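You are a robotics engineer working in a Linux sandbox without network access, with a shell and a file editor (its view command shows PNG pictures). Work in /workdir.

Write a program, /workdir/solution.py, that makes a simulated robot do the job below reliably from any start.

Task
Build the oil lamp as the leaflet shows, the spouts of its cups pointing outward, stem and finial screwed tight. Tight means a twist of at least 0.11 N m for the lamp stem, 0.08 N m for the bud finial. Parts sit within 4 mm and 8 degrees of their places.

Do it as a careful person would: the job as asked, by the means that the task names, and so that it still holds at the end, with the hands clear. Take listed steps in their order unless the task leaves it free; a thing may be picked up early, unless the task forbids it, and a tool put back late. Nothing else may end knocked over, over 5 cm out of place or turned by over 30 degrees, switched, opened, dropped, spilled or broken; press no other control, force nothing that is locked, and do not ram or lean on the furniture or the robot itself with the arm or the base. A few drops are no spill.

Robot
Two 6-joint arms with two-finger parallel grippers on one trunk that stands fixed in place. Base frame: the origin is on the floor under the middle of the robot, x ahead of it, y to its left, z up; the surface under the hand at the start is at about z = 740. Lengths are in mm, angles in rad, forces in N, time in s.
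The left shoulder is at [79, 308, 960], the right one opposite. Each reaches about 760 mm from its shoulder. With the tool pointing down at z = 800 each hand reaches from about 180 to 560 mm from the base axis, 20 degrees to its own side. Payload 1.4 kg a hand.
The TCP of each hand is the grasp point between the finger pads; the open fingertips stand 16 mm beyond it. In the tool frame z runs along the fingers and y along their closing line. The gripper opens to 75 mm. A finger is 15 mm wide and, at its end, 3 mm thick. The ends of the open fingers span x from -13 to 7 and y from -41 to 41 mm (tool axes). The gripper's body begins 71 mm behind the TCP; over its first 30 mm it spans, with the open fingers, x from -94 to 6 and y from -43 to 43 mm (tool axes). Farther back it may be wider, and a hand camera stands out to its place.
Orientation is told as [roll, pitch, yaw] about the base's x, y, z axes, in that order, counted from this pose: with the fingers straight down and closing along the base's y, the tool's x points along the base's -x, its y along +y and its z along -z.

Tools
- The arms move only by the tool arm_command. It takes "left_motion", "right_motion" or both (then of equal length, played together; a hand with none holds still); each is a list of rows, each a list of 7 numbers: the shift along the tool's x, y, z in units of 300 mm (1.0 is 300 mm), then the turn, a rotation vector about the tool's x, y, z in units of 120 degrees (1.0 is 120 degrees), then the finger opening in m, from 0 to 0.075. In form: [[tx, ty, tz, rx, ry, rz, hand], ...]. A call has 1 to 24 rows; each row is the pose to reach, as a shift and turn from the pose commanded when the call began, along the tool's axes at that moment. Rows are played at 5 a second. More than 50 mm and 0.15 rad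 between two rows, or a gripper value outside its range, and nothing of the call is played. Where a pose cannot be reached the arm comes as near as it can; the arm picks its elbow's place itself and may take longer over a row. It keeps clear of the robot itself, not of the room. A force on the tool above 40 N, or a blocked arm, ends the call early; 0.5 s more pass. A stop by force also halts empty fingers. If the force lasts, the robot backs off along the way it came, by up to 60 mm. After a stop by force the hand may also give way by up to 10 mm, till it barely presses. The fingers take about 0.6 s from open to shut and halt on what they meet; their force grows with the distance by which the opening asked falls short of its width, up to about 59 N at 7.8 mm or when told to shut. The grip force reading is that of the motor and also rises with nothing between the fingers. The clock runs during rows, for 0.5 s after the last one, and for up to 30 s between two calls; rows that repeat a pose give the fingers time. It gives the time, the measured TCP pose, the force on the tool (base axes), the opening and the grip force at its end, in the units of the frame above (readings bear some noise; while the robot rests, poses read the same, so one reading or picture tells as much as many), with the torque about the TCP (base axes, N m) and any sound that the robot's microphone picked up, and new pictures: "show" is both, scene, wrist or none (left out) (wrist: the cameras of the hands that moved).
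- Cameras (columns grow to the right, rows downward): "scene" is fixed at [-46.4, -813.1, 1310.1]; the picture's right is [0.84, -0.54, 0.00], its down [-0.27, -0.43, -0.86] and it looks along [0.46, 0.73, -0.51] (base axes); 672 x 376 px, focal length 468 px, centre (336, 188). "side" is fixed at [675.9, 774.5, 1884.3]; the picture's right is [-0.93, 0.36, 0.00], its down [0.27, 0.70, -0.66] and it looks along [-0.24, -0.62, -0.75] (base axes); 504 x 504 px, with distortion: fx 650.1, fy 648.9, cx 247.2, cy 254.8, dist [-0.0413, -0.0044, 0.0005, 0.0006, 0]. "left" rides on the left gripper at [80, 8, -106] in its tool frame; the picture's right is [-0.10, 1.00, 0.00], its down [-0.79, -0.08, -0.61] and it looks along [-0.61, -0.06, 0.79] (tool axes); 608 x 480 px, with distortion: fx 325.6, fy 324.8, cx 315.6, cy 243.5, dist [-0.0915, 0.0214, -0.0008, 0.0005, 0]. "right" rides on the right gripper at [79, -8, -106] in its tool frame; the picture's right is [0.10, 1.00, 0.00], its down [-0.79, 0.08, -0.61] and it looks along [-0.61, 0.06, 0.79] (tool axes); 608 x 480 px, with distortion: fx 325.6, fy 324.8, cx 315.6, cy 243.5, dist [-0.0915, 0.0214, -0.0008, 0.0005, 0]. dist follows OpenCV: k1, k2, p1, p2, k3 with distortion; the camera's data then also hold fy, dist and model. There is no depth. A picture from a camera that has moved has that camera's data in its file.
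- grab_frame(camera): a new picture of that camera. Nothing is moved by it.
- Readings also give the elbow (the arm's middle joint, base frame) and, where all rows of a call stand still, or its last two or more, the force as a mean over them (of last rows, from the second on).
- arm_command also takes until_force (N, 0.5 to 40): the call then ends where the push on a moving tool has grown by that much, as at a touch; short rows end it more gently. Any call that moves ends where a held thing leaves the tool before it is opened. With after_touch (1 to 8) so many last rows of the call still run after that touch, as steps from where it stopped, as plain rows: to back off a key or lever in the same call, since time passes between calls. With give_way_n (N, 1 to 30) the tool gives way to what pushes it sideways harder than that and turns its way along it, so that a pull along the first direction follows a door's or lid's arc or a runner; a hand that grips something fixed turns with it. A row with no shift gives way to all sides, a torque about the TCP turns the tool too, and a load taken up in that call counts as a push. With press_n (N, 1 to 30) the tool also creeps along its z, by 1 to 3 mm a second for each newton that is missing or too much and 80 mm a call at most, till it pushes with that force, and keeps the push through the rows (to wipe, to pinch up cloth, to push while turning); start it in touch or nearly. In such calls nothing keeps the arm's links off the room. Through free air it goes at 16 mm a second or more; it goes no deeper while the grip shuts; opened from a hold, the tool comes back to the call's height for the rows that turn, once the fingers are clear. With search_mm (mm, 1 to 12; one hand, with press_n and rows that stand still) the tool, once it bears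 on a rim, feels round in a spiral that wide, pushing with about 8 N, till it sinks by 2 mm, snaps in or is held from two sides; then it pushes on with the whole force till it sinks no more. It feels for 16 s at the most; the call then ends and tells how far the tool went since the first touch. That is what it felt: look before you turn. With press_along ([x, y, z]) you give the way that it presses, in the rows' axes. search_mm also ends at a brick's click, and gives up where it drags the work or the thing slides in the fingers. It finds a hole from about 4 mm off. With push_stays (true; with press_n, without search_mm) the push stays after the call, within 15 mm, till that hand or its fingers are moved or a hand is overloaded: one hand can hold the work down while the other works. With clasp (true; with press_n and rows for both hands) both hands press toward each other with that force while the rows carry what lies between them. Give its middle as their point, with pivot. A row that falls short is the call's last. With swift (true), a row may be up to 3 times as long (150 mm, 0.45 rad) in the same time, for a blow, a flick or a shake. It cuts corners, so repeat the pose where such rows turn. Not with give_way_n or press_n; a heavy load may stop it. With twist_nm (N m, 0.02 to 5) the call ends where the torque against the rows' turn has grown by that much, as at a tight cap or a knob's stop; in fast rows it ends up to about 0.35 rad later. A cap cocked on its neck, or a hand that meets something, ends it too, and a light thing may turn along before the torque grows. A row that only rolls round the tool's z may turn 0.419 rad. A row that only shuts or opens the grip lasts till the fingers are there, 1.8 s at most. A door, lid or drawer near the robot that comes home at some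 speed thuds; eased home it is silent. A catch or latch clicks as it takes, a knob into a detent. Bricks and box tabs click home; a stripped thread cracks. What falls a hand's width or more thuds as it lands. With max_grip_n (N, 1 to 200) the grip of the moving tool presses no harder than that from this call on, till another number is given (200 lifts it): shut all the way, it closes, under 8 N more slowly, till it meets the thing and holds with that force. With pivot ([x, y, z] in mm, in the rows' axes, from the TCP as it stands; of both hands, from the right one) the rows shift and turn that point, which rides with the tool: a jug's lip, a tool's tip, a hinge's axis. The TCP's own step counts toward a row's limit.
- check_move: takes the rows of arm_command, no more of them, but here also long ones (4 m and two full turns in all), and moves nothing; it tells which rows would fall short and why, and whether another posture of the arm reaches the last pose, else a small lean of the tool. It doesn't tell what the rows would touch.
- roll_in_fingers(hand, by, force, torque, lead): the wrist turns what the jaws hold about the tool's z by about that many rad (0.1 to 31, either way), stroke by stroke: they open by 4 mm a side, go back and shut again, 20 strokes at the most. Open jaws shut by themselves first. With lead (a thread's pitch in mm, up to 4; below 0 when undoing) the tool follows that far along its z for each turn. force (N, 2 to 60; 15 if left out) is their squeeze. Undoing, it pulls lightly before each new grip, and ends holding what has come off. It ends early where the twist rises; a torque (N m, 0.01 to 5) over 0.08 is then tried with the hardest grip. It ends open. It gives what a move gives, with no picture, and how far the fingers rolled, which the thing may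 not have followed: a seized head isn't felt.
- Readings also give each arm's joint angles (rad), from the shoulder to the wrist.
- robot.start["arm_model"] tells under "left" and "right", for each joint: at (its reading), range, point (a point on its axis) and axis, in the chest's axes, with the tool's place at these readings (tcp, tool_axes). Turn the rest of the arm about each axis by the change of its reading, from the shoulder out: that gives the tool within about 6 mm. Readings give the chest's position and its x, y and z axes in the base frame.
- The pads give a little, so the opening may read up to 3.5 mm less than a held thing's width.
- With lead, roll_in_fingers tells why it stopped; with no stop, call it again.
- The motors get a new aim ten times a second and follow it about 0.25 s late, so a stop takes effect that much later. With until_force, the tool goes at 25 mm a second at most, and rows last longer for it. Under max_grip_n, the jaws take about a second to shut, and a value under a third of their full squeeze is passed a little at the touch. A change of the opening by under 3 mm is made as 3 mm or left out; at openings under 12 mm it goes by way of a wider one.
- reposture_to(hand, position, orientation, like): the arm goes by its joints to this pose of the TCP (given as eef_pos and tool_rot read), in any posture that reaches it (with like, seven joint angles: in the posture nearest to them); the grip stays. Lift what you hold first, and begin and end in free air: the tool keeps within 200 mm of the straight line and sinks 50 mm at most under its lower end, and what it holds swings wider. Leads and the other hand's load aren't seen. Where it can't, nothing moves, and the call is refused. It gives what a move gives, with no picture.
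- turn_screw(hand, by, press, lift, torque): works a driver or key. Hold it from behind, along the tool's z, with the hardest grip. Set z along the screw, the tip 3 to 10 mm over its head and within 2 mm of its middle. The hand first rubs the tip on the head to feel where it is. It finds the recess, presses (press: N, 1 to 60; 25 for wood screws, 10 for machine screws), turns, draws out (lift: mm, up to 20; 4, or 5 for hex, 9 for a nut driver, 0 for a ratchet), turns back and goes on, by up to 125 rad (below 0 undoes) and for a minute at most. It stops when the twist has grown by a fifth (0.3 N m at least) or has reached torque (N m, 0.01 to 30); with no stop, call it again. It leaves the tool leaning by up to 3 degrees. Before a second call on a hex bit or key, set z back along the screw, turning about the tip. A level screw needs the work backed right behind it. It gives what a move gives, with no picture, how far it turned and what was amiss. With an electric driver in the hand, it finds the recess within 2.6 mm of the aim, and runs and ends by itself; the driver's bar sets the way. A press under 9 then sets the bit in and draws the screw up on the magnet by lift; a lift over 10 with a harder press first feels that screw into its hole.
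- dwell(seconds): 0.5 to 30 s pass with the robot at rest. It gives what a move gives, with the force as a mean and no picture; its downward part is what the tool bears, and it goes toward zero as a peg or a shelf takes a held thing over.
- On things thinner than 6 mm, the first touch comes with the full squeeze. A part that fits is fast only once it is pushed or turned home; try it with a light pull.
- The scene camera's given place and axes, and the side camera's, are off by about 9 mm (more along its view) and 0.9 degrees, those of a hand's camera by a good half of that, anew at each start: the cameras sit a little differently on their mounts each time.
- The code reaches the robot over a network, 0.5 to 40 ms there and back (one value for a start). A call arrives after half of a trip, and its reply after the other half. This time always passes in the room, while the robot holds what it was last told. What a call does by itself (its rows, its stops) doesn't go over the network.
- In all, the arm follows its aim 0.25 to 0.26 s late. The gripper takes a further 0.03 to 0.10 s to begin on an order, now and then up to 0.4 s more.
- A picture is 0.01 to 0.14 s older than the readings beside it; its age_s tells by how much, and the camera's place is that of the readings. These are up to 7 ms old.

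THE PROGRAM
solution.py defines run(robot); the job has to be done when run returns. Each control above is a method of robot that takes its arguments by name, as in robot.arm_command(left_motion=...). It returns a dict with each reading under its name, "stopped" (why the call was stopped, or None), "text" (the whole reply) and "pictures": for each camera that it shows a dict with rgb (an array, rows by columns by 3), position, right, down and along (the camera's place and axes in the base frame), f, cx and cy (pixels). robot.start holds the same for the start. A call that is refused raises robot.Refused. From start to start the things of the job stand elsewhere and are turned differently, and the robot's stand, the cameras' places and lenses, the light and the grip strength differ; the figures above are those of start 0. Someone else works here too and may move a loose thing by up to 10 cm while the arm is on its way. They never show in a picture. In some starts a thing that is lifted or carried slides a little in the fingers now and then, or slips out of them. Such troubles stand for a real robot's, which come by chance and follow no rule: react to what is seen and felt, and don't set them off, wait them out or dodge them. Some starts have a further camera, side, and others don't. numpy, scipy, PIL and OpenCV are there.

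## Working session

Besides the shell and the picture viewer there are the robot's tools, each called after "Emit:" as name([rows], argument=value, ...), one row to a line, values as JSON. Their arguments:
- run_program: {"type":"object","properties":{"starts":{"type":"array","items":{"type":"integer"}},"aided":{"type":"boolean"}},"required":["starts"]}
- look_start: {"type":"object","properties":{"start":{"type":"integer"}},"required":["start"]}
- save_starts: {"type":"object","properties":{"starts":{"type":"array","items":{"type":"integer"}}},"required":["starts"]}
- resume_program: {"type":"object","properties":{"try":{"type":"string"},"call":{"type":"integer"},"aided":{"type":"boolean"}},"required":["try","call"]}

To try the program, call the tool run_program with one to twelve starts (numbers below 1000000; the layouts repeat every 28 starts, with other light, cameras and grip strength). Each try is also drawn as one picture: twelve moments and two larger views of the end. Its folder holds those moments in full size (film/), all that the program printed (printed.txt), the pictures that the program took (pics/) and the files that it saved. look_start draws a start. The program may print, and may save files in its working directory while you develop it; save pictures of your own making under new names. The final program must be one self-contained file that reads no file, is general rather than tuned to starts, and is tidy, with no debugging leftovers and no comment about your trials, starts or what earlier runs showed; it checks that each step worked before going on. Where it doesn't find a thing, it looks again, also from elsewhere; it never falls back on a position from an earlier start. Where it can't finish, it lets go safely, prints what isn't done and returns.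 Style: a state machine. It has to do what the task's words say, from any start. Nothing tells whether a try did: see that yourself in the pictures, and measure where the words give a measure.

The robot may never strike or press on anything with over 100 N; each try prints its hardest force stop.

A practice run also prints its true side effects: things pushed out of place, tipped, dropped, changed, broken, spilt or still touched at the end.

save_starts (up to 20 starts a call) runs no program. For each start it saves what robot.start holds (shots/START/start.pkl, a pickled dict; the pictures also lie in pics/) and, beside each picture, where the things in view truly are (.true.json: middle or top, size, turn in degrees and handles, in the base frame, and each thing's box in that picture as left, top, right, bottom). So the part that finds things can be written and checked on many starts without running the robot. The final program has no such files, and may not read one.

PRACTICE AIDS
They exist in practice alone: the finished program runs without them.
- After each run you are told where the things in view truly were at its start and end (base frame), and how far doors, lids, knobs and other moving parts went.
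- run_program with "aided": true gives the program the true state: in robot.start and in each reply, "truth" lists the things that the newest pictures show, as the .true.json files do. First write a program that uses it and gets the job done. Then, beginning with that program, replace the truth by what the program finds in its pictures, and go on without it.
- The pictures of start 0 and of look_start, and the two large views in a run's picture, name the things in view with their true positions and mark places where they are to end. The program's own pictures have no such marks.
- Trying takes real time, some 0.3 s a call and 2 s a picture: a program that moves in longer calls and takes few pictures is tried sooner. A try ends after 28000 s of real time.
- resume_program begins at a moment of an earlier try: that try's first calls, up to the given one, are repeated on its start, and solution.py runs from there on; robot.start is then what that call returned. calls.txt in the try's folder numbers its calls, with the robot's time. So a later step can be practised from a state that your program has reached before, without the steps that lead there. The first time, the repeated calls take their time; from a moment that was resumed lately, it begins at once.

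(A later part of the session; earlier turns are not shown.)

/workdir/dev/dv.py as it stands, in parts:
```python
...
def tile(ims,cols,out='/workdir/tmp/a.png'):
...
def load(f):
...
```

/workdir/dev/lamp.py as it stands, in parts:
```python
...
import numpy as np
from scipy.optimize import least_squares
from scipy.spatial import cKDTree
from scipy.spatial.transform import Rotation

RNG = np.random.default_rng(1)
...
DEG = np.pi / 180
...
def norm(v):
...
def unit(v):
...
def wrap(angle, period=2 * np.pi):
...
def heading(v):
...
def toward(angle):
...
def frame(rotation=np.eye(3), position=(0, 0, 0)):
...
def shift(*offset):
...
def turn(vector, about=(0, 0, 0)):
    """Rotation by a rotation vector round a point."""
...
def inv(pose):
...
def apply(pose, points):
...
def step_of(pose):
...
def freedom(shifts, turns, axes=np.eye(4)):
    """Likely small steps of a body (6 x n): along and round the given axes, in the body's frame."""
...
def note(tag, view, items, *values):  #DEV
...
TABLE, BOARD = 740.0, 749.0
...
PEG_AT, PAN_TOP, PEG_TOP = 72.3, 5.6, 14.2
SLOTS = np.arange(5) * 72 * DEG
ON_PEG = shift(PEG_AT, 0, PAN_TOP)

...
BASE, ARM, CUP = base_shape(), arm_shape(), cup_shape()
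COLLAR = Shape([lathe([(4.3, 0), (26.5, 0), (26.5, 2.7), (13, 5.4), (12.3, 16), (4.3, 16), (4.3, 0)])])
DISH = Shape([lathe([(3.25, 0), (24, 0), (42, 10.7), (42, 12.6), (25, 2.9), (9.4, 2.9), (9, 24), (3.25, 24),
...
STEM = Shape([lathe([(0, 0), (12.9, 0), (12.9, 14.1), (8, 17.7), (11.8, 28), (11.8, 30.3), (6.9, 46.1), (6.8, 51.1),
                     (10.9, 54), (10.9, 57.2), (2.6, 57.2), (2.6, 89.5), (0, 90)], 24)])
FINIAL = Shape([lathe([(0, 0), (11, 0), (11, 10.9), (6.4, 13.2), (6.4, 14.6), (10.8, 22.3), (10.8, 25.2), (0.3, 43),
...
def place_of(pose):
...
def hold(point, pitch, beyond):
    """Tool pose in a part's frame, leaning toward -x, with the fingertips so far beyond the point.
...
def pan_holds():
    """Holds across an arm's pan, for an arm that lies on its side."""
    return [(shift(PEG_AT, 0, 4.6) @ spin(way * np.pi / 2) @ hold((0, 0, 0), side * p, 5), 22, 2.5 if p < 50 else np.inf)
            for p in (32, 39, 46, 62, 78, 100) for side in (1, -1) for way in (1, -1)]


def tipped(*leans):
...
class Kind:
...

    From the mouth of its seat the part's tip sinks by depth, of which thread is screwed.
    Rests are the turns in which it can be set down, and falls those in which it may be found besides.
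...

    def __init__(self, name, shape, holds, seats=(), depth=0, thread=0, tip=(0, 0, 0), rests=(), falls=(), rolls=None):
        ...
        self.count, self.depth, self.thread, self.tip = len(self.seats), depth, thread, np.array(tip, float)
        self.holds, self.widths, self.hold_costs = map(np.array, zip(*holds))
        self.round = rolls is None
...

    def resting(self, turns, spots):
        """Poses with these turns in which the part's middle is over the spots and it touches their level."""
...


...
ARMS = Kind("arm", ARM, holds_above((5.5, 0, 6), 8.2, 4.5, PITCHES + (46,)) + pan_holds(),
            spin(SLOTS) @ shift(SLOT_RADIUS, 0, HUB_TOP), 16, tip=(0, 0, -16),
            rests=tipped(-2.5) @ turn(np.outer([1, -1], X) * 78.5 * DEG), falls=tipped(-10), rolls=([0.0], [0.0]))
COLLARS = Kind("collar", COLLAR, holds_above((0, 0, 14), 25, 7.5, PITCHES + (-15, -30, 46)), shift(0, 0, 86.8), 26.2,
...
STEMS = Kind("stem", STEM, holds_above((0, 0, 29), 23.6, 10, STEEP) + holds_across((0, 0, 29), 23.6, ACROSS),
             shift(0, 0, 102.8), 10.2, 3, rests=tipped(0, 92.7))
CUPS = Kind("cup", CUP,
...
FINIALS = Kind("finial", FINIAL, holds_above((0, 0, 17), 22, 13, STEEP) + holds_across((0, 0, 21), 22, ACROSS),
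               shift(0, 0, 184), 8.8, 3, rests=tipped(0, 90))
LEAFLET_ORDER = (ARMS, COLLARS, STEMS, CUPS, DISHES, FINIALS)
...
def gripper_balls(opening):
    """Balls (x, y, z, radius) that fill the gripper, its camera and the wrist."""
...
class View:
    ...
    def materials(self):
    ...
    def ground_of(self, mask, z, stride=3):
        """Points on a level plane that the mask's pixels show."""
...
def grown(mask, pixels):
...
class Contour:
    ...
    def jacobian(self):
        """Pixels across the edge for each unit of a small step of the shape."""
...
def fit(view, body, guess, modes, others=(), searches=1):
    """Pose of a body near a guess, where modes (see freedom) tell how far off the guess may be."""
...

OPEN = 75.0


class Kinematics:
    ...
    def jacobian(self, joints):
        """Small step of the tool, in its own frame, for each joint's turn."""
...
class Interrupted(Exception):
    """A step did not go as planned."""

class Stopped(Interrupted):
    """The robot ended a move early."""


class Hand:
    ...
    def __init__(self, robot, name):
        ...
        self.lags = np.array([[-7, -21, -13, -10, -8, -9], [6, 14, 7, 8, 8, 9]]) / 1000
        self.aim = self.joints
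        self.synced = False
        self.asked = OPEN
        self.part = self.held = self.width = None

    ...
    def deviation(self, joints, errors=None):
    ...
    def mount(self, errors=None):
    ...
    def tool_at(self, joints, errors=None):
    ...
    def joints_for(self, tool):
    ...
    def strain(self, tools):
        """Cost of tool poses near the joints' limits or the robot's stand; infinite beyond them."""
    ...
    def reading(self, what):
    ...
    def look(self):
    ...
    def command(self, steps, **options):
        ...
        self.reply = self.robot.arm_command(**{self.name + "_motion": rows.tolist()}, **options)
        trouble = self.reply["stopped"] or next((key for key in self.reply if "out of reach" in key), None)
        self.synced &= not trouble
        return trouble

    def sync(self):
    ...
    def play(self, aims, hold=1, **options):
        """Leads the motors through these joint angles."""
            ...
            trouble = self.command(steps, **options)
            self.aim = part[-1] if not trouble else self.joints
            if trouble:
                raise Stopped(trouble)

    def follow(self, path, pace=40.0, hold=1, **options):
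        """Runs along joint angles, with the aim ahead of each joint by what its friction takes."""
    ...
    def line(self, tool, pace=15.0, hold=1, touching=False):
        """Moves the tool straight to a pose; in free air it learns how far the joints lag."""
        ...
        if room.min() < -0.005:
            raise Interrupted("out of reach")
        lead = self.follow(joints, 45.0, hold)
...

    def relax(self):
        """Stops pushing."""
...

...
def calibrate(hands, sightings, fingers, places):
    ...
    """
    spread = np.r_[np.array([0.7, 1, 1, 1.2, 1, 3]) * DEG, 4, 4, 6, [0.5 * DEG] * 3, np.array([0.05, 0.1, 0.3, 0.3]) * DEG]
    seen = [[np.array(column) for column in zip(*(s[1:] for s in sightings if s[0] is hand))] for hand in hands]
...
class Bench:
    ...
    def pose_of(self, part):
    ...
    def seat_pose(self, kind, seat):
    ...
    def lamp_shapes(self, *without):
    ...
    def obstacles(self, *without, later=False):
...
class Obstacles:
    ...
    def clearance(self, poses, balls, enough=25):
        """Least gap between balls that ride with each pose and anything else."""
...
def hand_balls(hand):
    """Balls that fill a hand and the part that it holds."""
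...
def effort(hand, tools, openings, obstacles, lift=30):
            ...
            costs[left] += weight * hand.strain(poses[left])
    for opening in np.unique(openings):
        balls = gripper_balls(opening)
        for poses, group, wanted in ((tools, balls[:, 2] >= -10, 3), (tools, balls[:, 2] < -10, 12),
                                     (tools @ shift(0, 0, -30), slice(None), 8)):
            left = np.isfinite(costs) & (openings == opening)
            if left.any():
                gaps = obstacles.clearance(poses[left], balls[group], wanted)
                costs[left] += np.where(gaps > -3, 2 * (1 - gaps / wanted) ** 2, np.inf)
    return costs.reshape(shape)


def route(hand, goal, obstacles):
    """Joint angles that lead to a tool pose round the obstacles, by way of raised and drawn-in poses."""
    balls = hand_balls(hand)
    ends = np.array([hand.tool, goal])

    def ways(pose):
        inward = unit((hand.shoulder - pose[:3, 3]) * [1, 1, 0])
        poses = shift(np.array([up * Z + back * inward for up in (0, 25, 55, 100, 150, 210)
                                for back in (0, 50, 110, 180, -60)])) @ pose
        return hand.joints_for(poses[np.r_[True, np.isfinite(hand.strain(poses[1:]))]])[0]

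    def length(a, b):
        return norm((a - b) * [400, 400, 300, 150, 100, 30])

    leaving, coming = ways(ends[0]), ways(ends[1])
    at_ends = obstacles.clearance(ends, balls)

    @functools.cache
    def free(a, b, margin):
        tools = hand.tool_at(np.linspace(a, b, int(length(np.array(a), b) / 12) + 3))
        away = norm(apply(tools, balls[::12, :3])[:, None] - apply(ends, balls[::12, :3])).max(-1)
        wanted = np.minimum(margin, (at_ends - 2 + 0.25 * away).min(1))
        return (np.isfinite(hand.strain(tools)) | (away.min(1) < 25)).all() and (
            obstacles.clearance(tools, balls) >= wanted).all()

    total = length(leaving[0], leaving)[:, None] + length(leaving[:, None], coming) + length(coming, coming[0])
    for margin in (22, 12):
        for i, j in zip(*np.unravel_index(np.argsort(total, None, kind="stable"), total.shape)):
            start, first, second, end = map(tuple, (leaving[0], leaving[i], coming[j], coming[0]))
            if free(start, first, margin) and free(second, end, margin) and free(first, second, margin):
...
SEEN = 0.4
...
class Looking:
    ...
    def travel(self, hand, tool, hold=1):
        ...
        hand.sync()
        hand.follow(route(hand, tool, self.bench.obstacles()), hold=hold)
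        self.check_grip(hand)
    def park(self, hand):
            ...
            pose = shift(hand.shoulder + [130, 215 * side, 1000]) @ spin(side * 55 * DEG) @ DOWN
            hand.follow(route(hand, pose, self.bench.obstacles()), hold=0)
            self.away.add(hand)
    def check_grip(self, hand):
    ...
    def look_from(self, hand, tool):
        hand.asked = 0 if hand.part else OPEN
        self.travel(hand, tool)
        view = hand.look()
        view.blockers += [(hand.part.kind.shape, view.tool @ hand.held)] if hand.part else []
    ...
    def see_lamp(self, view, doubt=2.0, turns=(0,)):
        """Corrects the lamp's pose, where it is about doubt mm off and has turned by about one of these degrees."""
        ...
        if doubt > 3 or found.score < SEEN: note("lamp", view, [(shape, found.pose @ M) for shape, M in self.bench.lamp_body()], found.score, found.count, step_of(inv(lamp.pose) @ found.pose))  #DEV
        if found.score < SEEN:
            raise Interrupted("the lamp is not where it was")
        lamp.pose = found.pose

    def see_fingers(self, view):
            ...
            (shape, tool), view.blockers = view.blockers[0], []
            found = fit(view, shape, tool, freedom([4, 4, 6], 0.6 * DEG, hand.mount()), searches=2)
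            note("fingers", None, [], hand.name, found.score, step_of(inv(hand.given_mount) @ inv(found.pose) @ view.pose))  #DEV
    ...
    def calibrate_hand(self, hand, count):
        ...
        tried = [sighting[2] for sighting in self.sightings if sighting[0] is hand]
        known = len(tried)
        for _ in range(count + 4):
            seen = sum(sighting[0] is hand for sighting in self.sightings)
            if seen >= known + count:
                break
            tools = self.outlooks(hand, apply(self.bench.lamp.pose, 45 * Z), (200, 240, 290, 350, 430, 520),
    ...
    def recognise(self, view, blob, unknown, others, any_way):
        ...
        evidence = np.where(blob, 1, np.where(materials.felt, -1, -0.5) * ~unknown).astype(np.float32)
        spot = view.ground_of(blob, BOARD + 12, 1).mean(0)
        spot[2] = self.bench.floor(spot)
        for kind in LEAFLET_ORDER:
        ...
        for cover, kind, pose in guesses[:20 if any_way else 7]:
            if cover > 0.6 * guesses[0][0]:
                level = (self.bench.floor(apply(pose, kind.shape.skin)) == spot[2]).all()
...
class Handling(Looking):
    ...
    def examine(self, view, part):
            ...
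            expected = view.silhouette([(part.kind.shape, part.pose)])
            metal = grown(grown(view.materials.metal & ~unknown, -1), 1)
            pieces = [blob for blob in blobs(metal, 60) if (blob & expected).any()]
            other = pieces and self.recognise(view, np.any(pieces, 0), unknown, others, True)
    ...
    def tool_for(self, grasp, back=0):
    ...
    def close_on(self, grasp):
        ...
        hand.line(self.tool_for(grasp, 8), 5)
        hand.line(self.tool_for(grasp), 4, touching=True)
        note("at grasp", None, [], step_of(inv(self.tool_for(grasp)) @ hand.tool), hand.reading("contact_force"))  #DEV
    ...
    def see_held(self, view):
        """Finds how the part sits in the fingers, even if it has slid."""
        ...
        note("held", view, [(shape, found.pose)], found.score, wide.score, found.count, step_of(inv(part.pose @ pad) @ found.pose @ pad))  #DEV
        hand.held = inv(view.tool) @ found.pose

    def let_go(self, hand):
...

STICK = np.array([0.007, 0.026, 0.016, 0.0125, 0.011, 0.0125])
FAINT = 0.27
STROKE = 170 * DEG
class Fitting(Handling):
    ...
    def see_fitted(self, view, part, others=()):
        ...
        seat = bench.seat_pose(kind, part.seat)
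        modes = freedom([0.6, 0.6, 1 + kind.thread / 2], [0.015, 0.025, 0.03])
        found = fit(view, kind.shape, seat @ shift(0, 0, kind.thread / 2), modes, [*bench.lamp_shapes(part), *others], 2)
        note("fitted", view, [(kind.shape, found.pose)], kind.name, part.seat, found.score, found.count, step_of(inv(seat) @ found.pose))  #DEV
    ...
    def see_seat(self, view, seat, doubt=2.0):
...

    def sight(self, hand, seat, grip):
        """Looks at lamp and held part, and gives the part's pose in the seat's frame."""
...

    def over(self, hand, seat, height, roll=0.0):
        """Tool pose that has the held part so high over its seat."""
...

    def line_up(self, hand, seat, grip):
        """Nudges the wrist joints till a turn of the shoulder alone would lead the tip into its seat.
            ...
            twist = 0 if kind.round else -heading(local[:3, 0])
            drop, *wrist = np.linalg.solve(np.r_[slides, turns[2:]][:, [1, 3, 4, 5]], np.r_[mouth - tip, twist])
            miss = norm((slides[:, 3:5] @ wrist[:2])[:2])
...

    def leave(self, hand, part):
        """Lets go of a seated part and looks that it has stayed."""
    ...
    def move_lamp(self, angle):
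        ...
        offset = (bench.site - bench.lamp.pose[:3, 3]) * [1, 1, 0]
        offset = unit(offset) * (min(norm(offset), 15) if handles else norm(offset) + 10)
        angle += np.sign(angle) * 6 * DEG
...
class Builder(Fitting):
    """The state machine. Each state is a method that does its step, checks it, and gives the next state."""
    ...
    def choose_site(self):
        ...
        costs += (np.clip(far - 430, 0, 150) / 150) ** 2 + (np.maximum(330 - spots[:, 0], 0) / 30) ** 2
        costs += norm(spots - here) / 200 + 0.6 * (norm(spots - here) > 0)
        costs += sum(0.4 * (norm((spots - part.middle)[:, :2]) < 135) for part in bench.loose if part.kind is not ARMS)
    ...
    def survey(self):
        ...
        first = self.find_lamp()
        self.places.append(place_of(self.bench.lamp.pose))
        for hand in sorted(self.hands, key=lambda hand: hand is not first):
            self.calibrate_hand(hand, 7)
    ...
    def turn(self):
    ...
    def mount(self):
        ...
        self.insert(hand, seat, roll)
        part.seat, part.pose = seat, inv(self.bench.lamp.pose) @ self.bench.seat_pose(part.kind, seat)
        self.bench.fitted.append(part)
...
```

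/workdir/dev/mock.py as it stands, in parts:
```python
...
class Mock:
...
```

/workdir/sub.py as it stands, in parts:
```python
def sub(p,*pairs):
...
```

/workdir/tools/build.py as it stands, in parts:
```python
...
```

```bash
cd /workdir; cat sub.py; python - <<'E'
from sub import sub
sub('10',("from scipy.optimize import least_squares\n","from scipy.optimize import least_squares\nfrom scipy.sparse.csgraph import dijkstra\n"))
sub('25',("ON_PEG = shift(PEG_AT, 0, PAN_TOP)","ON_PEG = shift(PEG_AT, 0, PAN_TOP - 0.6)"),
 ("(4.3, 0), (26.5, 0), (26.5, 2.7), (13, 5.4), (12.3, 16), (4.3, 16), (4.3, 0)","(4.3, 0), (26.2, 0), (26.2, 2.7), (12.9, 5.4), (12.2, 16), (4.3, 16), (4.3, 0)"),
 ("(2.6, 89.5), (0, 90)","(2.6, 88.8), (1.8, 89.7), (0, 89.7)"))
sub('27',("hold((0, 0, 0), side * p, 5), 22","hold((0, 0, 0), side * p, 7), 22"),
 ("HUB_TOP), 16, tip=(0, 0, -16),\n            rests=tipped(-2.5) @ turn(np.outer([1, -1], X) * 78.5 * DEG), falls=tipped(-10), rolls=([0.0], [0.0]))",
  "HUB_TOP), 15.4, tip=(0, 0, -15.5),\n            rests=[*tipped(-2.5) @ turn(np.outer([1, -1], X) * 78.5 * DEG), *tipped(-10)], rolls=([0.0], [0.0]))"),
 ("shift(0, 0, 102.8), 10.2, 3,","shift(0, 0, 102.8), 10.2, 4,"),("shift(0, 0, 184), 8.8, 3,","shift(0, 0, 184), 8.6, 5.5,"))
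sub('40',("4, 4, 6, [0.5 * DEG] * 3","5, 5, 7, [0.5 * DEG] * 3"),
 ('''class Stopped(Interrupted):
    """The robot ended a move early."""
''','''class OutOfReach(Interrupted):
    """An arm could not get to a pose."""
'''),
 ("        self.aim = self.joints\n        self.synced = False","        self.taps = np.full((2, 6), 0.019)\n        self.aim = self.joints\n        self.synced = False"),
 ('''        trouble = self.reply["stopped"] or next((key for key in self.reply if "out of reach" in key), None)
        self.synced &= not trouble
        return trouble
''','''        short = [key for key in self.reply if "out of reach" in key]
        if self.reply["stopped"] or short:
            self.aim, self.synced = self.joints, False
            return Interrupted(self.reply["stopped"]) if self.reply["stopped"] else OutOfReach(short[0])
'''),
 ('''            self.aim = part[-1] if not trouble else self.joints
            if trouble:
                raise Stopped(trouble)
''','''            if trouble:
                raise trouble
            self.aim = part[-1]
'''),
 ('raise Interrupted("out of reach")','raise OutOfReach("out of reach")'),
 ('''    def relax(self):''','''    def creep(self, step):
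        """Turns the sticky wrist joints by a small step, with short taps whose strength it learns."""
        rest, goal = self.joints, self.joints + step
        for _ in range(9):
            before = self.joints
            off = (goal - before).clip(-0.05, 0.05) * (abs(goal - before) > FINE)
            if not off.any():
                break
            aim, way = np.r_[rest[:3], before[3:]] + off, ((off > 0).astype(int), range(6))
            self.play(np.array([aim + np.sign(off) * (self.taps[way] + abs(off).clip(max=0.008)), aim]), 0)
            share = np.divide(self.joints - before, off, out=np.ones(6), where=off != 0)
            self.taps[way] = np.clip(self.taps[way] + 0.0015 * (share < 0.3) - 0.002 * (share > 1.7), 0.01, 0.035)
            note("    tap", None, [], off[3:] * 1000, (self.joints - before)[3:] * 1000, self.taps[way][3:] * 1000)  #DEV

    def relax(self):'''),
 ("OPEN = 75.0\n","OPEN = 75.0\nFINE = np.array([np.inf, np.inf, np.inf, 0.0013, 0.0015, 0.008])\n"))
s=open('src/50_bench.py').read()
i=s.index("    for opening in np.unique(openings):")
s=s[:i]+'''    for opening in np.unique(openings):
        balls = gripper_balls(opening)
        tips, fingers, body = balls[:, 2] >= -10, (balls[:, 2] < -10) & (balls[:, 2] > -70), balls[:, 2] <= -70
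        for poses, group, least, wanted in ((tools, tips, -3, 3), (tools, fingers, -2, 10), (tools, body, 3, 22),
                                            (tools @ shift(0, 0, -36), slice(None), -1, 10),
                                            (shift(0, 0, 34) @ tools, slice(None), -1, 10)):
            left = np.isfinite(costs) & (openings == opening)
            if left.any():
                gaps = obstacles.clearance(poses[left], balls[group], wanted)
                costs[left] += np.where(gaps > least, 2 * (1 - gaps / wanted) ** 2, np.inf)
    return costs.reshape(shape)


def waypoints(hand, pose, scattered):
    """Tool poses near a pose: raised and drawn in, and so many scattered at random."""
    inward = unit((hand.shoulder - pose[:3, 3]) * [1, 1, 0])
    plain = [up * Z + back * inward for up in (0, 25, 55, 100, 150, 210) for back in (0, 50, 110, 180, -60)][1:]
    steps = (RNG.normal(size=(scattered, 6)) + [0, 0, 0.7, 0, 0, 0]) * np.geomspace(15, 130, scattered)[:, None]
    return np.r_[shift(np.array(plain)) @ pose, shift(steps[:, :3]) @ pose @ turn(0.003 * steps[:, 3:])]


def route(hand, goal, obstacles):
    """Joint angles that lead to a tool pose round the obstacles, and the pace that suits their clearance."""
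    balls = hand_balls(hand)
    ends = np.array([hand.tool, goal])
    at_ends = obstacles.clearance(ends, balls)

    def clear(tools):
        away = norm(apply(tools, balls[::12, :3])[:, None] - apply(ends, balls[::12, :3])).max(-1)
        wanted = np.minimum(margin, (at_ends - 2 + margin / 88 * away).min(1))
        return (np.isfinite(hand.strain(tools)) | (away.min(1) < 25)) & (obstacles.clearance(tools, balls) >= wanted)

    for margin, scattered, pace in ((22, 0, 40), (12, 40, 22), (5, 80, 10)):
        vias = np.concatenate([waypoints(hand, end, scattered) for end in ends])
        nodes = hand.joints_for(np.r_[ends, vias[np.isfinite(hand.strain(vias)) & clear(vias)]])[0]
        lengths = norm((nodes[:, None] - nodes) * [400, 400, 300, 150, 100, 30]) + 30
        free = functools.cache(lambda a, b: clear(hand.tool_at(np.linspace(nodes[a], nodes[b], int(lengths[a, b] / 12) + 1))).all())
        for _ in range(500):
            onward, path = dijkstra(lengths, indices=1, return_predecessors=True)[1], [0]
            while onward[path[-1]] >= 0:
                path.append(onward[path[-1]])
            blocked = next((leg for leg in zip(path, path[1:]) if not free(*leg)), None)
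            if not blocked:
                break
            lengths[blocked] = lengths[blocked[::-1]] = np.inf
        if path[-1] == 1 and not blocked:
            if margin < 22: note("route", None, [], margin, len(path), _)  #DEV
            return nodes[np.repeat(path, 2)[2:-1]], pace
    __import__("pickle").dump((hand.name, hand.errors, ends, balls, obstacles.tree.data), open("noway.pkl", "wb"))  #DEV
    raise OutOfReach("no free way for the arm")
'''
open('src/50_bench.py','w').write(s)
sub('55',("hand.follow(route(hand, tool, self.bench.obstacles()), hold=hold)","hand.follow(*route(hand, tool, self.bench.obstacles()), hold=hold)"),
 ("hand.follow(route(hand, pose, self.bench.obstacles()), hold=0)","hand.follow(*route(hand, pose, self.bench.obstacles()), hold=0)"),
 ('''        hand.asked = 0 if hand.part else OPEN
        self.travel(hand, tool)
''','''        """A view from this tool pose, or from as near to it as the arm gets."""
        hand.asked = 0 if hand.part else OPEN
        with contextlib.suppress(OutOfReach):
            self.travel(hand, tool)
'''),
 ('''        if found.score < SEEN:
            raise Interrupted("the lamp is not where it was")
        lamp.pose = found.pose''','''        if found.score < SEEN and doubt < 4:
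            return self.see_lamp(view, 5, turns)
        if found.score < SEEN - 0.1:
            raise Interrupted("the lamp is not where it was")
        lamp.pose = found.pose'''),
 ('''        known = len(tried)
        for _ in range(count + 4):
            seen = sum(sighting[0] is hand for sighting in self.sightings)
            if seen >= known + count:
''','''        for _ in range(count + 4):
            seen = sum(sighting[0] is hand for sighting in self.sightings)
            if seen >= count:
'''),
 ("freedom([4, 4, 6], 0.6 * DEG, hand.mount())","freedom([5, 5, 7], 0.6 * DEG, hand.mount())"),
 ("            if cover > 0.6 * guesses[0][0]:","            if cover > 0.6 * guesses[0][0] and norm(apply(pose, kind.shape.centre) - spot) < 90:"),
 ("        spot = view.ground_of(blob, BOARD + 12, 1).mean(0)\n        spot[2]","        spot = np.median(view.ground_of(blob, BOARD + 12, 1), 0)\n        spot[2]"))
sub('60',("            metal = grown(grown(view.materials.metal & ~unknown, -1), 1)\n","            metal = grown(grown(view.materials.metal & ~unknown, -1), 1) & grown(expected, 50)\n"),
 ("hand.line(self.tool_for(grasp), 4, touching=True)","hand.line(self.tool_for(grasp, -1.2), 4, touching=True)"))
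s=open('src/70_fitting.py').read()
i,j=s.index("    def sight("),s.index("    def over(")
s=s[:i]+'''    def sight(self, hand, seat):
        """Looks at lamp and held part, and gives the part's pose in the seat's frame."""
        view, kind = hand.look(), hand.part.kind
        self.see_seat(view, seat)
        modes = freedom([0.6, 0.3, 0.6], [0.01, 0.02, 0.015], inv(hand.held) @ shift(0, 0, 8))
        found = fit(view, kind.shape, view.tool @ hand.held, modes, self.bench.lamp_shapes())
        pose = found.pose
        if found.score < 0.75 * hand.match:
            self.see_held(view)
            pose = view.tool @ hand.held
        local = inv(self.bench.seat_pose(kind, seat)) @ pose
        note("sight", view, [(kind.shape, pose)] + self.bench.lamp_shapes(), self.lamp_score, found.score, step_of(local), hand.reading("contact_force"))  #DEV
        return local

'''+s[j:]
i,j=s.index("    def line_up("),s.index("    def leave(")
s=s[:i]+'''    def line_up(self, hand, seat, aim):
        """Turns the wrist joints till a turn of the shoulder alone would lead the tip to a point of the seat's mouth.

        Gives the shoulder's turn that takes the tip 3 mm into the mouth.
        """
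        kind = hand.part.kind
        hand.play(hand.joints[None], 0)
        for _ in range(4):
            local = self.sight(hand, seat)
            tool, joints, place = hand.tool, hand.joints, self.bench.seat_pose(kind, seat)
            tip, mouth = apply(place @ local, kind.tip), apply(place, kind.tip + aim + kind.depth * Z)
            slides, turns = np.split(hand.kinematics.jacobian(joints + hand.deviation(joints)), 2)
            turns = tool[:3, :3] @ turns
            slides = tool[:3, :3] @ slides + np.cross(turns.T, tip - tool[:3, 3]).T
            twist = 0 if kind.round else -heading(local[:3, 0])
            drop, *wrist = np.linalg.solve(np.r_[slides, turns[2:]][:, [1, 3, 4, 5]], np.r_[mouth - tip, twist])
            note("  miss", None, [], (slides[:, 3:5] @ wrist[:2])[:2], twist / DEG, tip[2] - mouth[2])  #DEV
            if tip[2] < mouth[2] + 1 or norm((slides[:, 3:5] @ wrist[:2])[:2]) < 0.5 and abs(twist) < 1 * DEG:
                break
            hand.creep(np.r_[0, 0, 0, wrist])
        return -max(tip[2] - mouth[2] + 3, 1) / slides[2, 1] if abs(drop) > 0.2 else drop - 3 / slides[2, 1]

    def lower(self, hand, seat, aim):
        """Brings the hovering part down onto its seat's mouth."""
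        drop = self.line_up(hand, seat, aim)
        aims = np.tile(hand.aim, (4, 1))
        aims[:, 1] = hand.joints[1] + np.sign(drop) * np.linspace(0.015, 0.02 + abs(drop), 4)
        hand.play(aims)

    def push(self, hand, seat, roll):
        """Pushes the held part toward its seat as long as it sinks, and gives its pose in the seat's frame."""
        kind = hand.part.kind
        for beyond in (6, 12, 20):
            hand.line(self.over(hand, seat, kind.thread - beyond, roll), 3, touching=True)
            self.check_grip(hand)
            local = self.sight(hand, seat)
            if not kind.home < kind.tip_offset(local)[2] < kind.depth - 3.5:
                break
        return local

    def insert(self, hand, seat, roll):
        """Slides the held part home. Where it lands on the rim, that tells how far from the camera it truly is."""
        kind, drift = hand.part.kind, np.zeros(3)
        self.travel(hand, self.over(hand, seat, kind.depth + 24, roll), hold=2)
        view = hand.look()
        self.see_held(view)
        self.see_seat(view, seat, 5)
        for aim in AIMS:
            hand.line(self.over(hand, seat, kind.depth + 8, roll), 5)
            self.lower(hand, seat, aim - drift)
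            local = self.push(hand, seat, roll)
            landing = kind.tip_offset(local)
            if landing[2] < kind.home:
                return hand.line(self.over(hand, seat, min(landing[2], kind.thread), roll), 3, touching=True)
            pose = self.bench.seat_pose(kind, seat) @ local
            if abs(landing[2] - kind.depth) < 4.5:
                ray = unit(apply(pose, kind.tip) - (hand.tool @ hand.mount())[:3, 3])
                pose = shift(ray * np.clip(0.8 * (kind.depth - landing[2]) / min(ray[2], -0.3), -3, 3)) @ pose
                drift = np.clip(drift + 0.5 * (landing - aim), -2, 2) * [1, 1, 0]
            hand.held = inv(hand.tool) @ pose
            hand.line(shift(0, 0, kind.depth + 14 - landing[2]) @ hand.tool, 4, touching=True)
        raise Interrupted(f"the {kind.name} does not go into its seat")

'''+s[j:]
s=s.replace("STICK = np.array([0.007, 0.026, 0.016, 0.0125, 0.011, 0.0125])\n","AIMS = np.r_[np.zeros((3, 3)), 1.3 * toward(np.array([0, 180, 90, 270]) * DEG)]\n")
s=s.replace('raise Interrupted("out of reach")','raise OutOfReach("out of reach")')
s=s.replace("norm(offset) + 10)","norm(offset) + 20)")
s=s.replace("return -max(tip[2] - mouth[2] + 3, 1) / slides[2, 1] if abs(drop) > 0.2 else drop - 3 / slides[2, 1]","return -max(tip[2] - mouth[2] + 3, 1) / slides[2, 1]").replace("drop, *wrist = np.linalg.solve(np.r_[slides, turns[2:]][:, [1, 3, 4, 5]], np.r_[mouth - tip, twist])","wrist = np.linalg.solve(np.r_[slides, turns[2:]][:, [1, 3, 4, 5]], np.r_[mouth - tip, twist])[1:]")
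s=s.replace("seat @ shift(0, 0, kind.thread / 2), modes","seat @ shift(0, 0, min(apply(inv(seat), bench.pose_of(part)[:3, 3])[2], kind.thread)), modes").replace("freedom([0.6, 0.6, 1 + kind.thread / 2]","freedom([0.6, 0.6, 1.2]")
open('src/70_fitting.py','w').write(s)
sub('27',('''    def resting(self, turns, spots):''','''    def tip_offset(self, pose):
        """How far the tip is from its place, for a pose in the seat's frame."""
        return apply(pose, self.tip) - self.tip

    def resting(self, turns, spots):'''),
 ("        self.holds, self.widths,","        self.home = min(thread + 3, (thread + depth) / 2)\n        self.holds, self.widths,"),
 ("of which thread is screwed.","of which thread is screwed; below home it is in."))
sub('40',("self.part = self.held = self.width = None","self.part = self.held = self.width = self.match = None"))
sub('60',("        hand.held = inv(view.tool) @ found.pose\n","        hand.held, hand.match = inv(view.tool) @ found.pose, found.score\n"))
sub('80',("        part.seat, part.pose = seat, inv(self.bench.lamp.pose) @ self.bench.seat_pose(part.kind, seat)","        part.seat = seat\n        part.pose = inv(self.bench.lamp.pose) @ self.bench.seat_pose(part.kind, seat) @ shift(0, 0, part.kind.thread)"),
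 ("norm(spots - here) / 200 + 0.6 *","norm(spots - here) / 350 + 1.0 *"),
 ("        self.places.append(place_of(self.bench.lamp.pose))\n","        self.places = self.places or [place_of(self.bench.lamp.pose)]\n"))
E
python tools/build.py; cat > tmp/nw.py <<'E'
import sys; sys.path.insert(0,'/workdir/dev')
from ex import *
import lamp
for run,s in (('033_start5',5),('033_start27',27)):
    name,err,ends,balls,pts=pickle.load(open(f'/workdir/runs/{run}/noway.pkl','rb'))
    class R: start=pickle.load(open(f'/workdir/shots/{s}/start.pkl','rb'))
    class H(Hand): tool=ends[0]
    h=H(R,name); h.errors=err; ob=Obstacles(pts,lambda p:BOARD); lamp.hand_balls=lambda h:balls
    for k in range(3):
        t=time.time(); p,pace=route(h,ends[1],ob); print(time.time()-t,pace,h.tool_at(p[::2])[:,:3,3].round().tolist())
E
cd tmp; python nw.py
```

```text
def sub(p,*pairs):
    p=p if '/' in p else __import__('glob').glob(f'/workdir/src/{p}*')[0]
    s=open(p).read()
    for a,b in pairs:
        assert a in s,(p,a); s=s.replace(a,b)
    open(p,'w').write(s)
1s route 12 3 3
0.5689024925231934 22 [[409.0, -78.0, 889.0], [432.0, -75.0, 883.0]]
2s route 12 3 4
0.5839428901672363 22 [[396.0, -61.0, 911.0], [432.0, -75.0, 883.0]]
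2s route 12 3 2
0.5360243320465088 22 [[409.0, -73.0, 898.0], [432.0, -75.0, 883.0]]
3s route 12 3 14
0.47632622718811035 22 [[260.0, -83.0, 902.0], [259.0, 142.0, 940.0]]
3s route 12 3 19
0.5423250198364258 22 [[276.0, -84.0, 852.0], [259.0, 142.0, 940.0]]
4s route 12 3 7
0.3972914218902588 22 [[272.0, -78.0, 882.0], [259.0, 142.0, 940.0]]
```

```bash
cd /workdir; python - <<'E'
from sub import sub
sub('70',("for beyond in (6, 12, 20):","for beyond in (4, 10, 18):"))
E
python tools/build.py; cat > tmp/devsol.py <<'E'
import sys,traceback; sys.path.insert(0,'/workdir/dev')
from ex import *
def run(robot):
    sys.stdout=open('out.txt','w',buffering=1); t0=time.time(); b=None
    try: b=Builder(robot); b.run()
    except Exception: print(traceback.format_exc())
    print('REAL',time.time()-t0)
    if robot.start.get('truth') is not None: verdict(robot)
E
cat >> dev/ex.py <<'E'
def verdict(robot):
    T=[]
    for c in ('scene','side','left','right'):
        try: r=robot.grab_frame(camera=c)
        except Exception: continue
        for t in r.get('truth') or []:
            if not any(o['name']==t['name'] and o['centre']==t['centre'] for o in T): T.append(t)
    ref=[t for t in T if t['name'] in('oil lamp base','locking collar','lamp stem')]
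    if not ref: return print('VERDICT none')
    c=np.array(sorted(ref,key=lambda t:t['name'][0]!='o')[0]['centre']); out={}
    for t in T:
        d=np.array(t['centre'])-c
        if any(k in t['name'] for k in('lamp','cup','collar','dish','finial')): out.setdefault(t['name'].split()[-1],[]).append(f"r{norm(d[:2]):.0f}z{t['centre'][2]:.0f}"+(f"y{wrap(t['yaw']*DEG-heading(d))/DEG:.0f}" if 'cup' in t['name'] else '')+(f"t{t['tilt']:.0f}" if t['tilt']>2.5 else ''))
    print('VERDICT',c[:2],'; '.join(f"{k} {' '.join(v)}" for k,v in sorted(out.items())))
E
cp tmp/devsol.py solution.py
```

```text
(no output)
```

Emit:
run_program(starts=[27,5], aided=true)

```text
start 27: the program ran to its end; ended at 1027 s after 696 calls; force stops 0; side effects: none; picture: runs/035_start27/film.png
truly, at the start (base frame, mm): lamp arm middle [404.0, 384.0, 780.0], turned 0.0 degrees; oil cup middle [328.0, -64.0, 762.0], turned 114.0 degrees; lamp arm middle [404.0, 342.0, 780.0], turned 0.0 degrees; oil cup middle [386.0, -342.0, 753.0], turned 20.0 degrees; lamp arm middle [404.0, 300.0, 780.0], turned 0.0 degrees; oil cup middle [240.0, -226.0, 762.0], turned -63.0 degrees; lamp arm middle [404.0, 258.0, 780.0], turned 0.0 degrees; oil cup middle [501.0, 88.0, 762.0], turned 64.0 degrees; lamp arm middle [404.0, 216.0, 780.0], turned 0.0 degrees; oil cup middle [246.0, -39.0, 762.0], turned -84.0 degrees; locking collar middle [239.0, 289.0, 757.0], turned 126.0 degrees; top dish middle [434.0, -201.0, 761.0], turned -169.0 degrees; lamp stem middle [236.0, 43.0, 761.0], turned 129.0 degrees; bud finial middle [416.0, -38.0, 760.0], turned -150.0 degrees; oil lamp base middle [375.0, 50.0, 805.0], turned -90.0 degrees; red felt board middle [365.0, 50.0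, 762.0], turned -90.0 degrees
truly, at the end (base frame, mm): lamp arm middle [340.0, 98.0, 821.0], turned 124.0 degrees; oil cup middle [379.0, -46.0, 762.0], turned 113.0 degrees; lamp arm middle [428.0, 28.0, 821.0], turned -20.0 degrees; oil cup middle [369.0, -48.0, 844.0], turned -94.0 degrees; lamp arm middle [316.0, 33.0, 821.0], turned -164.0 degrees; oil cup middle [319.0, 129.0, 844.0], turned 122.0 degrees; lamp arm middle [409.0, 95.0, 821.0], turned 52.0 degrees; oil cup middle [279.0, 23.0, 844.0], turned -164.0 degrees; lamp arm middle [370.0, -11.0, 821.0], turned -92.0 degrees; oil cup middle [432.0, 125.0, 844.0], turned 52.0 degrees; locking collar middle [373.0, 48.0, 844.0], turned -128.0 degrees; top dish middle [434.0, -201.0, 761.0], turned -169.0 degrees; lamp stem middle [372.0, 49.0, 897.0], turned 178.0 degrees; bud finial middle [285.0, 390.0, 760.0], turned -2.0 degrees; red pill case middle [280.0, 675.0, 749.0], turned 90.0 degrees; brass paperweight middle [370.0, 675.0, 748.0], turned 100.0 degrees
truly, parts that move: brown mailer right inner wall turns from 90 (shut) to 0 (open) degrees: 0 at the start, 0 to 0 on the way, 0 at the end

start 5: the program ran to its end; ended at 1924 s after 1253 calls; force stops 0; side effects: diya base tipped; diya cup3 on the floor; diya bowl is still touched; picture: runs/035_start5/film.png
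truly, at the start (base frame, mm): lamp arm middle [554.0, 234.0, 780.0], turned 0.0 degrees; oil cup middle [468.0, -495.0, 753.0], turned 175.0 degrees; lamp arm middle [554.0, 192.0, 780.0], turned 0.0 degrees; oil cup middle [658.0, -259.0, 762.0], turned 45.0 degrees; lamp arm middle [554.0, 150.0, 780.0], turned 0.0 degrees; oil cup middle [542.0, -437.0, 762.0], turned -168.0 degrees; lamp arm middle [554.0, 108.0, 780.0], turned 0.0 degrees; oil cup middle [559.0, -208.0, 762.0], turned 131.0 degrees; lamp arm middle [554.0, 66.0, 780.0], turned 0.0 degrees; oil cup middle [557.0, -295.0, 762.0], turned 124.0 degrees; locking collar middle [435.0, 197.0, 757.0], turned 163.0 degrees; top dish middle [661.0, -88.0, 761.0], turned -168.0 degrees; lamp stem middle [464.0, -236.0, 760.0], turned 47.0 degrees; bud finial middle [386.0, -483.0, 753.0], turned -29.0 degrees; red pill case middle [430.0, 525.0, 749.0], turned 90.0 degrees; brass paperweight middle [520.0, 525.0, 748.0], turned 100.0 degrees
truly, at the end (base frame, mm): lamp arm middle [270.0, -30.0, 784.0], turned -75.0 degrees; oil cup middle [185.0, -35.0, 736.0], turned -131.0 degrees; lamp arm middle [299.0, 30.0, 810.0], turned 6.0 degrees; oil cup middle [263.0, -64.0, 809.0], turned -75.0 degrees; lamp arm middle [218.0, 56.0, 735.0], turned 139.0 degrees; oil cup middle [179.0, 76.0, 730.0], turned 139.0 degrees; lamp arm middle [264.0, 84.0, 778.0], turned 82.0 degrees; oil cup middle [-10.0, 331.0, 13.0], turned -56.0 degrees; lamp arm middle [222.0, -12.0, 739.0], turned -131.0 degrees; oil cup middle [252.0, 120.0, 800.0], turned 82.0 degrees; locking collar middle [240.0, 25.0, 786.0], turned 49.0 degrees; top dish middle [189.0, 26.0, 843.0], turned 101.0 degrees; lamp stem middle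 [205.0, 26.0, 825.0], turned 106.0 degrees; bud finial middle [166.0, 26.0, 867.0], turned 102.0 degrees; red pill case middle [430.0, 525.0, 749.0], turned 90.0 degrees; brown mailer right front ear middle [396.0, 675.0, 741.0], turned to -0.0 degrees (shut 90.0, open 0.0)
truly, parts that move: brown mailer right front ear turns from 90 (shut) to 0 (open) degrees: -0 at the start, -0 to -0 on the way, -0 at the end
```

```bash
cd /workdir; python tools/ins.py 035_start27 | cut -c1-140; tail -12 runs/035_start27/out.txt | cut -c1-200
```

```text
    23s held#44 0.56 0.57 109 [-0.6 -0.14 0.45][0.07 0.16 2.55]
    39s held#66 0.50 0.52 153 [-0.96 0.07 1.44][0.19 0.04 -0.1 ]
39s seat arm left 0 0.13 0.00 5.37
      2  [-0.04 -0.06] 0.21 4.67 -> sight#71 0.64 0.59 [0.21 0.13 -0.16][0.15 0.18 -0.4 ] [3.0, -1.6, 6.1]
39s fitted#73 arm 0 0.53 185 [0.26 -0.26 0.04][-0.38 1.58 0.21]
40s seat arm left 4 0.34 0.00 10.26
      2  [-0.2 0.23] 0.38 8.23 -> sight#81 0.62 0.59 [-0.14 -0.29 0.51][-0.17 -0.16 0.2 ] [0.7, -0.6, 5.4]
41s fitted#83 arm 4 0.65 160 [0.12 -0. 0.16][-0.09 1.53 -0.06]
42s seat arm left 3 1.13 0.00 5.73
    42s held#87 0.55 0.54 133 [-0.55 -0.11 0.25][-0.67 3.83 0.23]
      2  [0.45 -0.04] 0.18 6.34 -> sight#91 0.57 0.63 [0.89 0.06 0.02][-0.13 -0.1 -0.21] [-1.4, -0.8, 5.1]
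43s fitted#93 arm 3 0.55 183 [0.21 0.18 0.11][-0.33 1.64 -0.18]
44s seat arm left 1 1.11 0.00 5.69
      2  [-0.13 -0.32] 0.04 6.73 -> sight#101 0.54 0.63 [0.7 -0.09 -0.31][0.49 -0.09 0.41] [1.5, -0.5, 5.3]
45s fitted#103 arm 1 0.69 189 [0.17 0.13 0.04][-0.25 1.66 -0.09]
46s seat arm left 2 0.60 0.00 31.56
      2  [0.07 -0.45] 0.21 8.07 -> sight#111 0.56 0.49 [0.24 -0.06 -0.08][0.74 -0.09 0.1 ] [1.2, 0.1, 6.4]
48s fitted#113 arm 2 0.50 300 [0.32 0.19 0.14][0.63 1.51 0.34]
48s seat collar left 0 0.01 90.00 0.87
      1  [-0.24 0.09] 0.00 10.55 -> sight#120 0.59 0.61 [0.01 -0.07 -1.2 ][0.29 -0.08 89.91] [2.2, -2.0, 3.1]
49s fitted#122 collar 0 0.60 212 [0.08 -0.05 -1.32][-0.23 -0.3 0.1 ]
51s seat stem left 0 0.30 -120.00 48.77
mount: stopped in row 3 (left hand): the held thing left the tool; the commanded pose is now the measured one
the stem has fallen
53s fitted#130 collar 0 0.51 163 [-0.03 0.35 -0.64][0.16 -0.18 -0.13]
55s seat stem left 0 0.29 -120.00 48.67
      4  [-0.29 -1.72] 0.00 6.41 -> sight#143 0.59 0.56 [0.04 0.18 5.42][-0.4 -0.39 -120.14] [4.6, 1.2, -0.5]
57s fitted#145 stem 0 0.53 157 [-0.18 0.12 4.8 ][-0.23 0.43 -0.11]
81s seat cup left 1 0.46 0.00 1.85
      4  [0.29 0.17] 0.09 10.49 -> sight#178 0.59 0.54 [-0.4 0.22 0.94][-0.38 0.59 0.11] [3.8, 0.2, 2.5]
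83s fitted#180 cup 1 0.63 198 [0.14 0.17 0.37][-0.45 1.25 0.17]
    86s held#184 0.36 0.36 221 [-0.02 0.45 1.09][-0.52 0.55 0.29]
86s seat cup right 4 0.53 0.00 0.86
      4  [1.05 1.3 ] 0.06 3.97 -> sight#197 0.42 0.54 [0.92 -0.96 7.68][0.2 -0.03 0.28] [0.5, -0.6, 7.3]
      4  [1.28 1.21] 0.06 6.28 -> sight#207 0.40 0.49 [-0.07 0.1 -0. ][-0.82 -0.06 0.47] [1.6, 0.9, 7.1]
89s fitted#209 cup 4 0.57 187 [-0. 0.24 -0.41][-0.47 1.12 -0.37]
    93s held#213 0.46 0.46 220 [1.12 0.27 0.64][0.79 0.64 -0.28]
93s seat cup right 3 0.71 0.00 1.44
      4  [0.64 1.81] -0.11 2.66 -> sight#226 0.50 0.38 [0.5 -0.06 -0.17][0.81 -0.77 -0.33] [-3.0, -4.6, 1.8]
96s fitted#228 cup 3 0.41 184 [0.02 -0.08 0.33][0.47 0.29 0.09]
96s seat cup right 2 0.70 0.00 14.40
      3  [-0.12 1.37] -0.12 -0.76 -> sight#242 0.43 0.53 [-0.46 0.03 -0.35][-0.34 -0.1 -0.07] [-0.1, -0.7, 2.2]
99s fitted#244 cup 2 0.63 188 [-0.05 0.39 -0.19][-0.15 0.79 -0.89]
pick: the cup is not where it was
105s fitted#255 cup 2 0.52 101 [0.36 0.12 -1.72][0.25 1.47 -0.08]
plan: no hand can take the cup as it lies
112s fitted#267 cup 2 0.54 97 [0.46 0.04 -1.81][0.29 1.46 0.33]
pick: the cup is not where it was
119s fitted#280 cup 2 0.53 99 [0.42 0.11 -1.7 ][0.41 1.43 -0.2 ]
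pick: the cup is not where it was
127s fitted#295 cup 2 0.54 100 [0.44 0.11 -1.74][0.33 1.57 -0.01]
pick: the cup is not where it was
134s fitted#308 cup 2 0.53 101 [0.41 0.1 -1.68][0.36 1.61 -0.05]
pick: the cup is not where it was
141s fitted#321 cup 2 0.53 98 [0.52 0. -1.74][0.34 1.54 -0.43]
pick: the cup is not where it was
Not done: 1 x cup not fitted; 1 x dish not fitted; 1 x finial not fitted
REAL 624.1373958587646
VERDICT [373. 48.] arm r60z821 r59z821 r59z821 r59z821 r59z821; collar r0z844; cup r94z762y-161 r96z844y-2 r97z844y-2 r97z844y1 r97z844y-1; 
142s part#322 cup 0.43 [379.3  -46.02 760.13] 0.88 118.09 1005.78
142s explored#323 right 840.83 486.62 0 [0, 0, 0, 0, 0, 0]
142s STATE choose
142s STATE plan
144s plan cup [379.3  -46.02 760.13] right False 0.00 2.41 0.00 0.40
144s STATE pick
144s examine#324 cup 0.00 [0. 0. 0.][0. 0. 0.]
pick: the cup is not where it was
144s STATE give_up
Not done: 1 x cup not fitted; 1 x dish not fitted; 1 x finial not fitted
REAL 624.1373958587646
VERDICT [373.  48.] arm r60z821 r59z821 r59z821 r59z821 r59z821; collar r0z844; cup r94z762y-161 r96z844y-2 r97z844y-2 r97z844y1 r97z844y-1; dish r256z761; finial r353z760t90; stem r1z897
```

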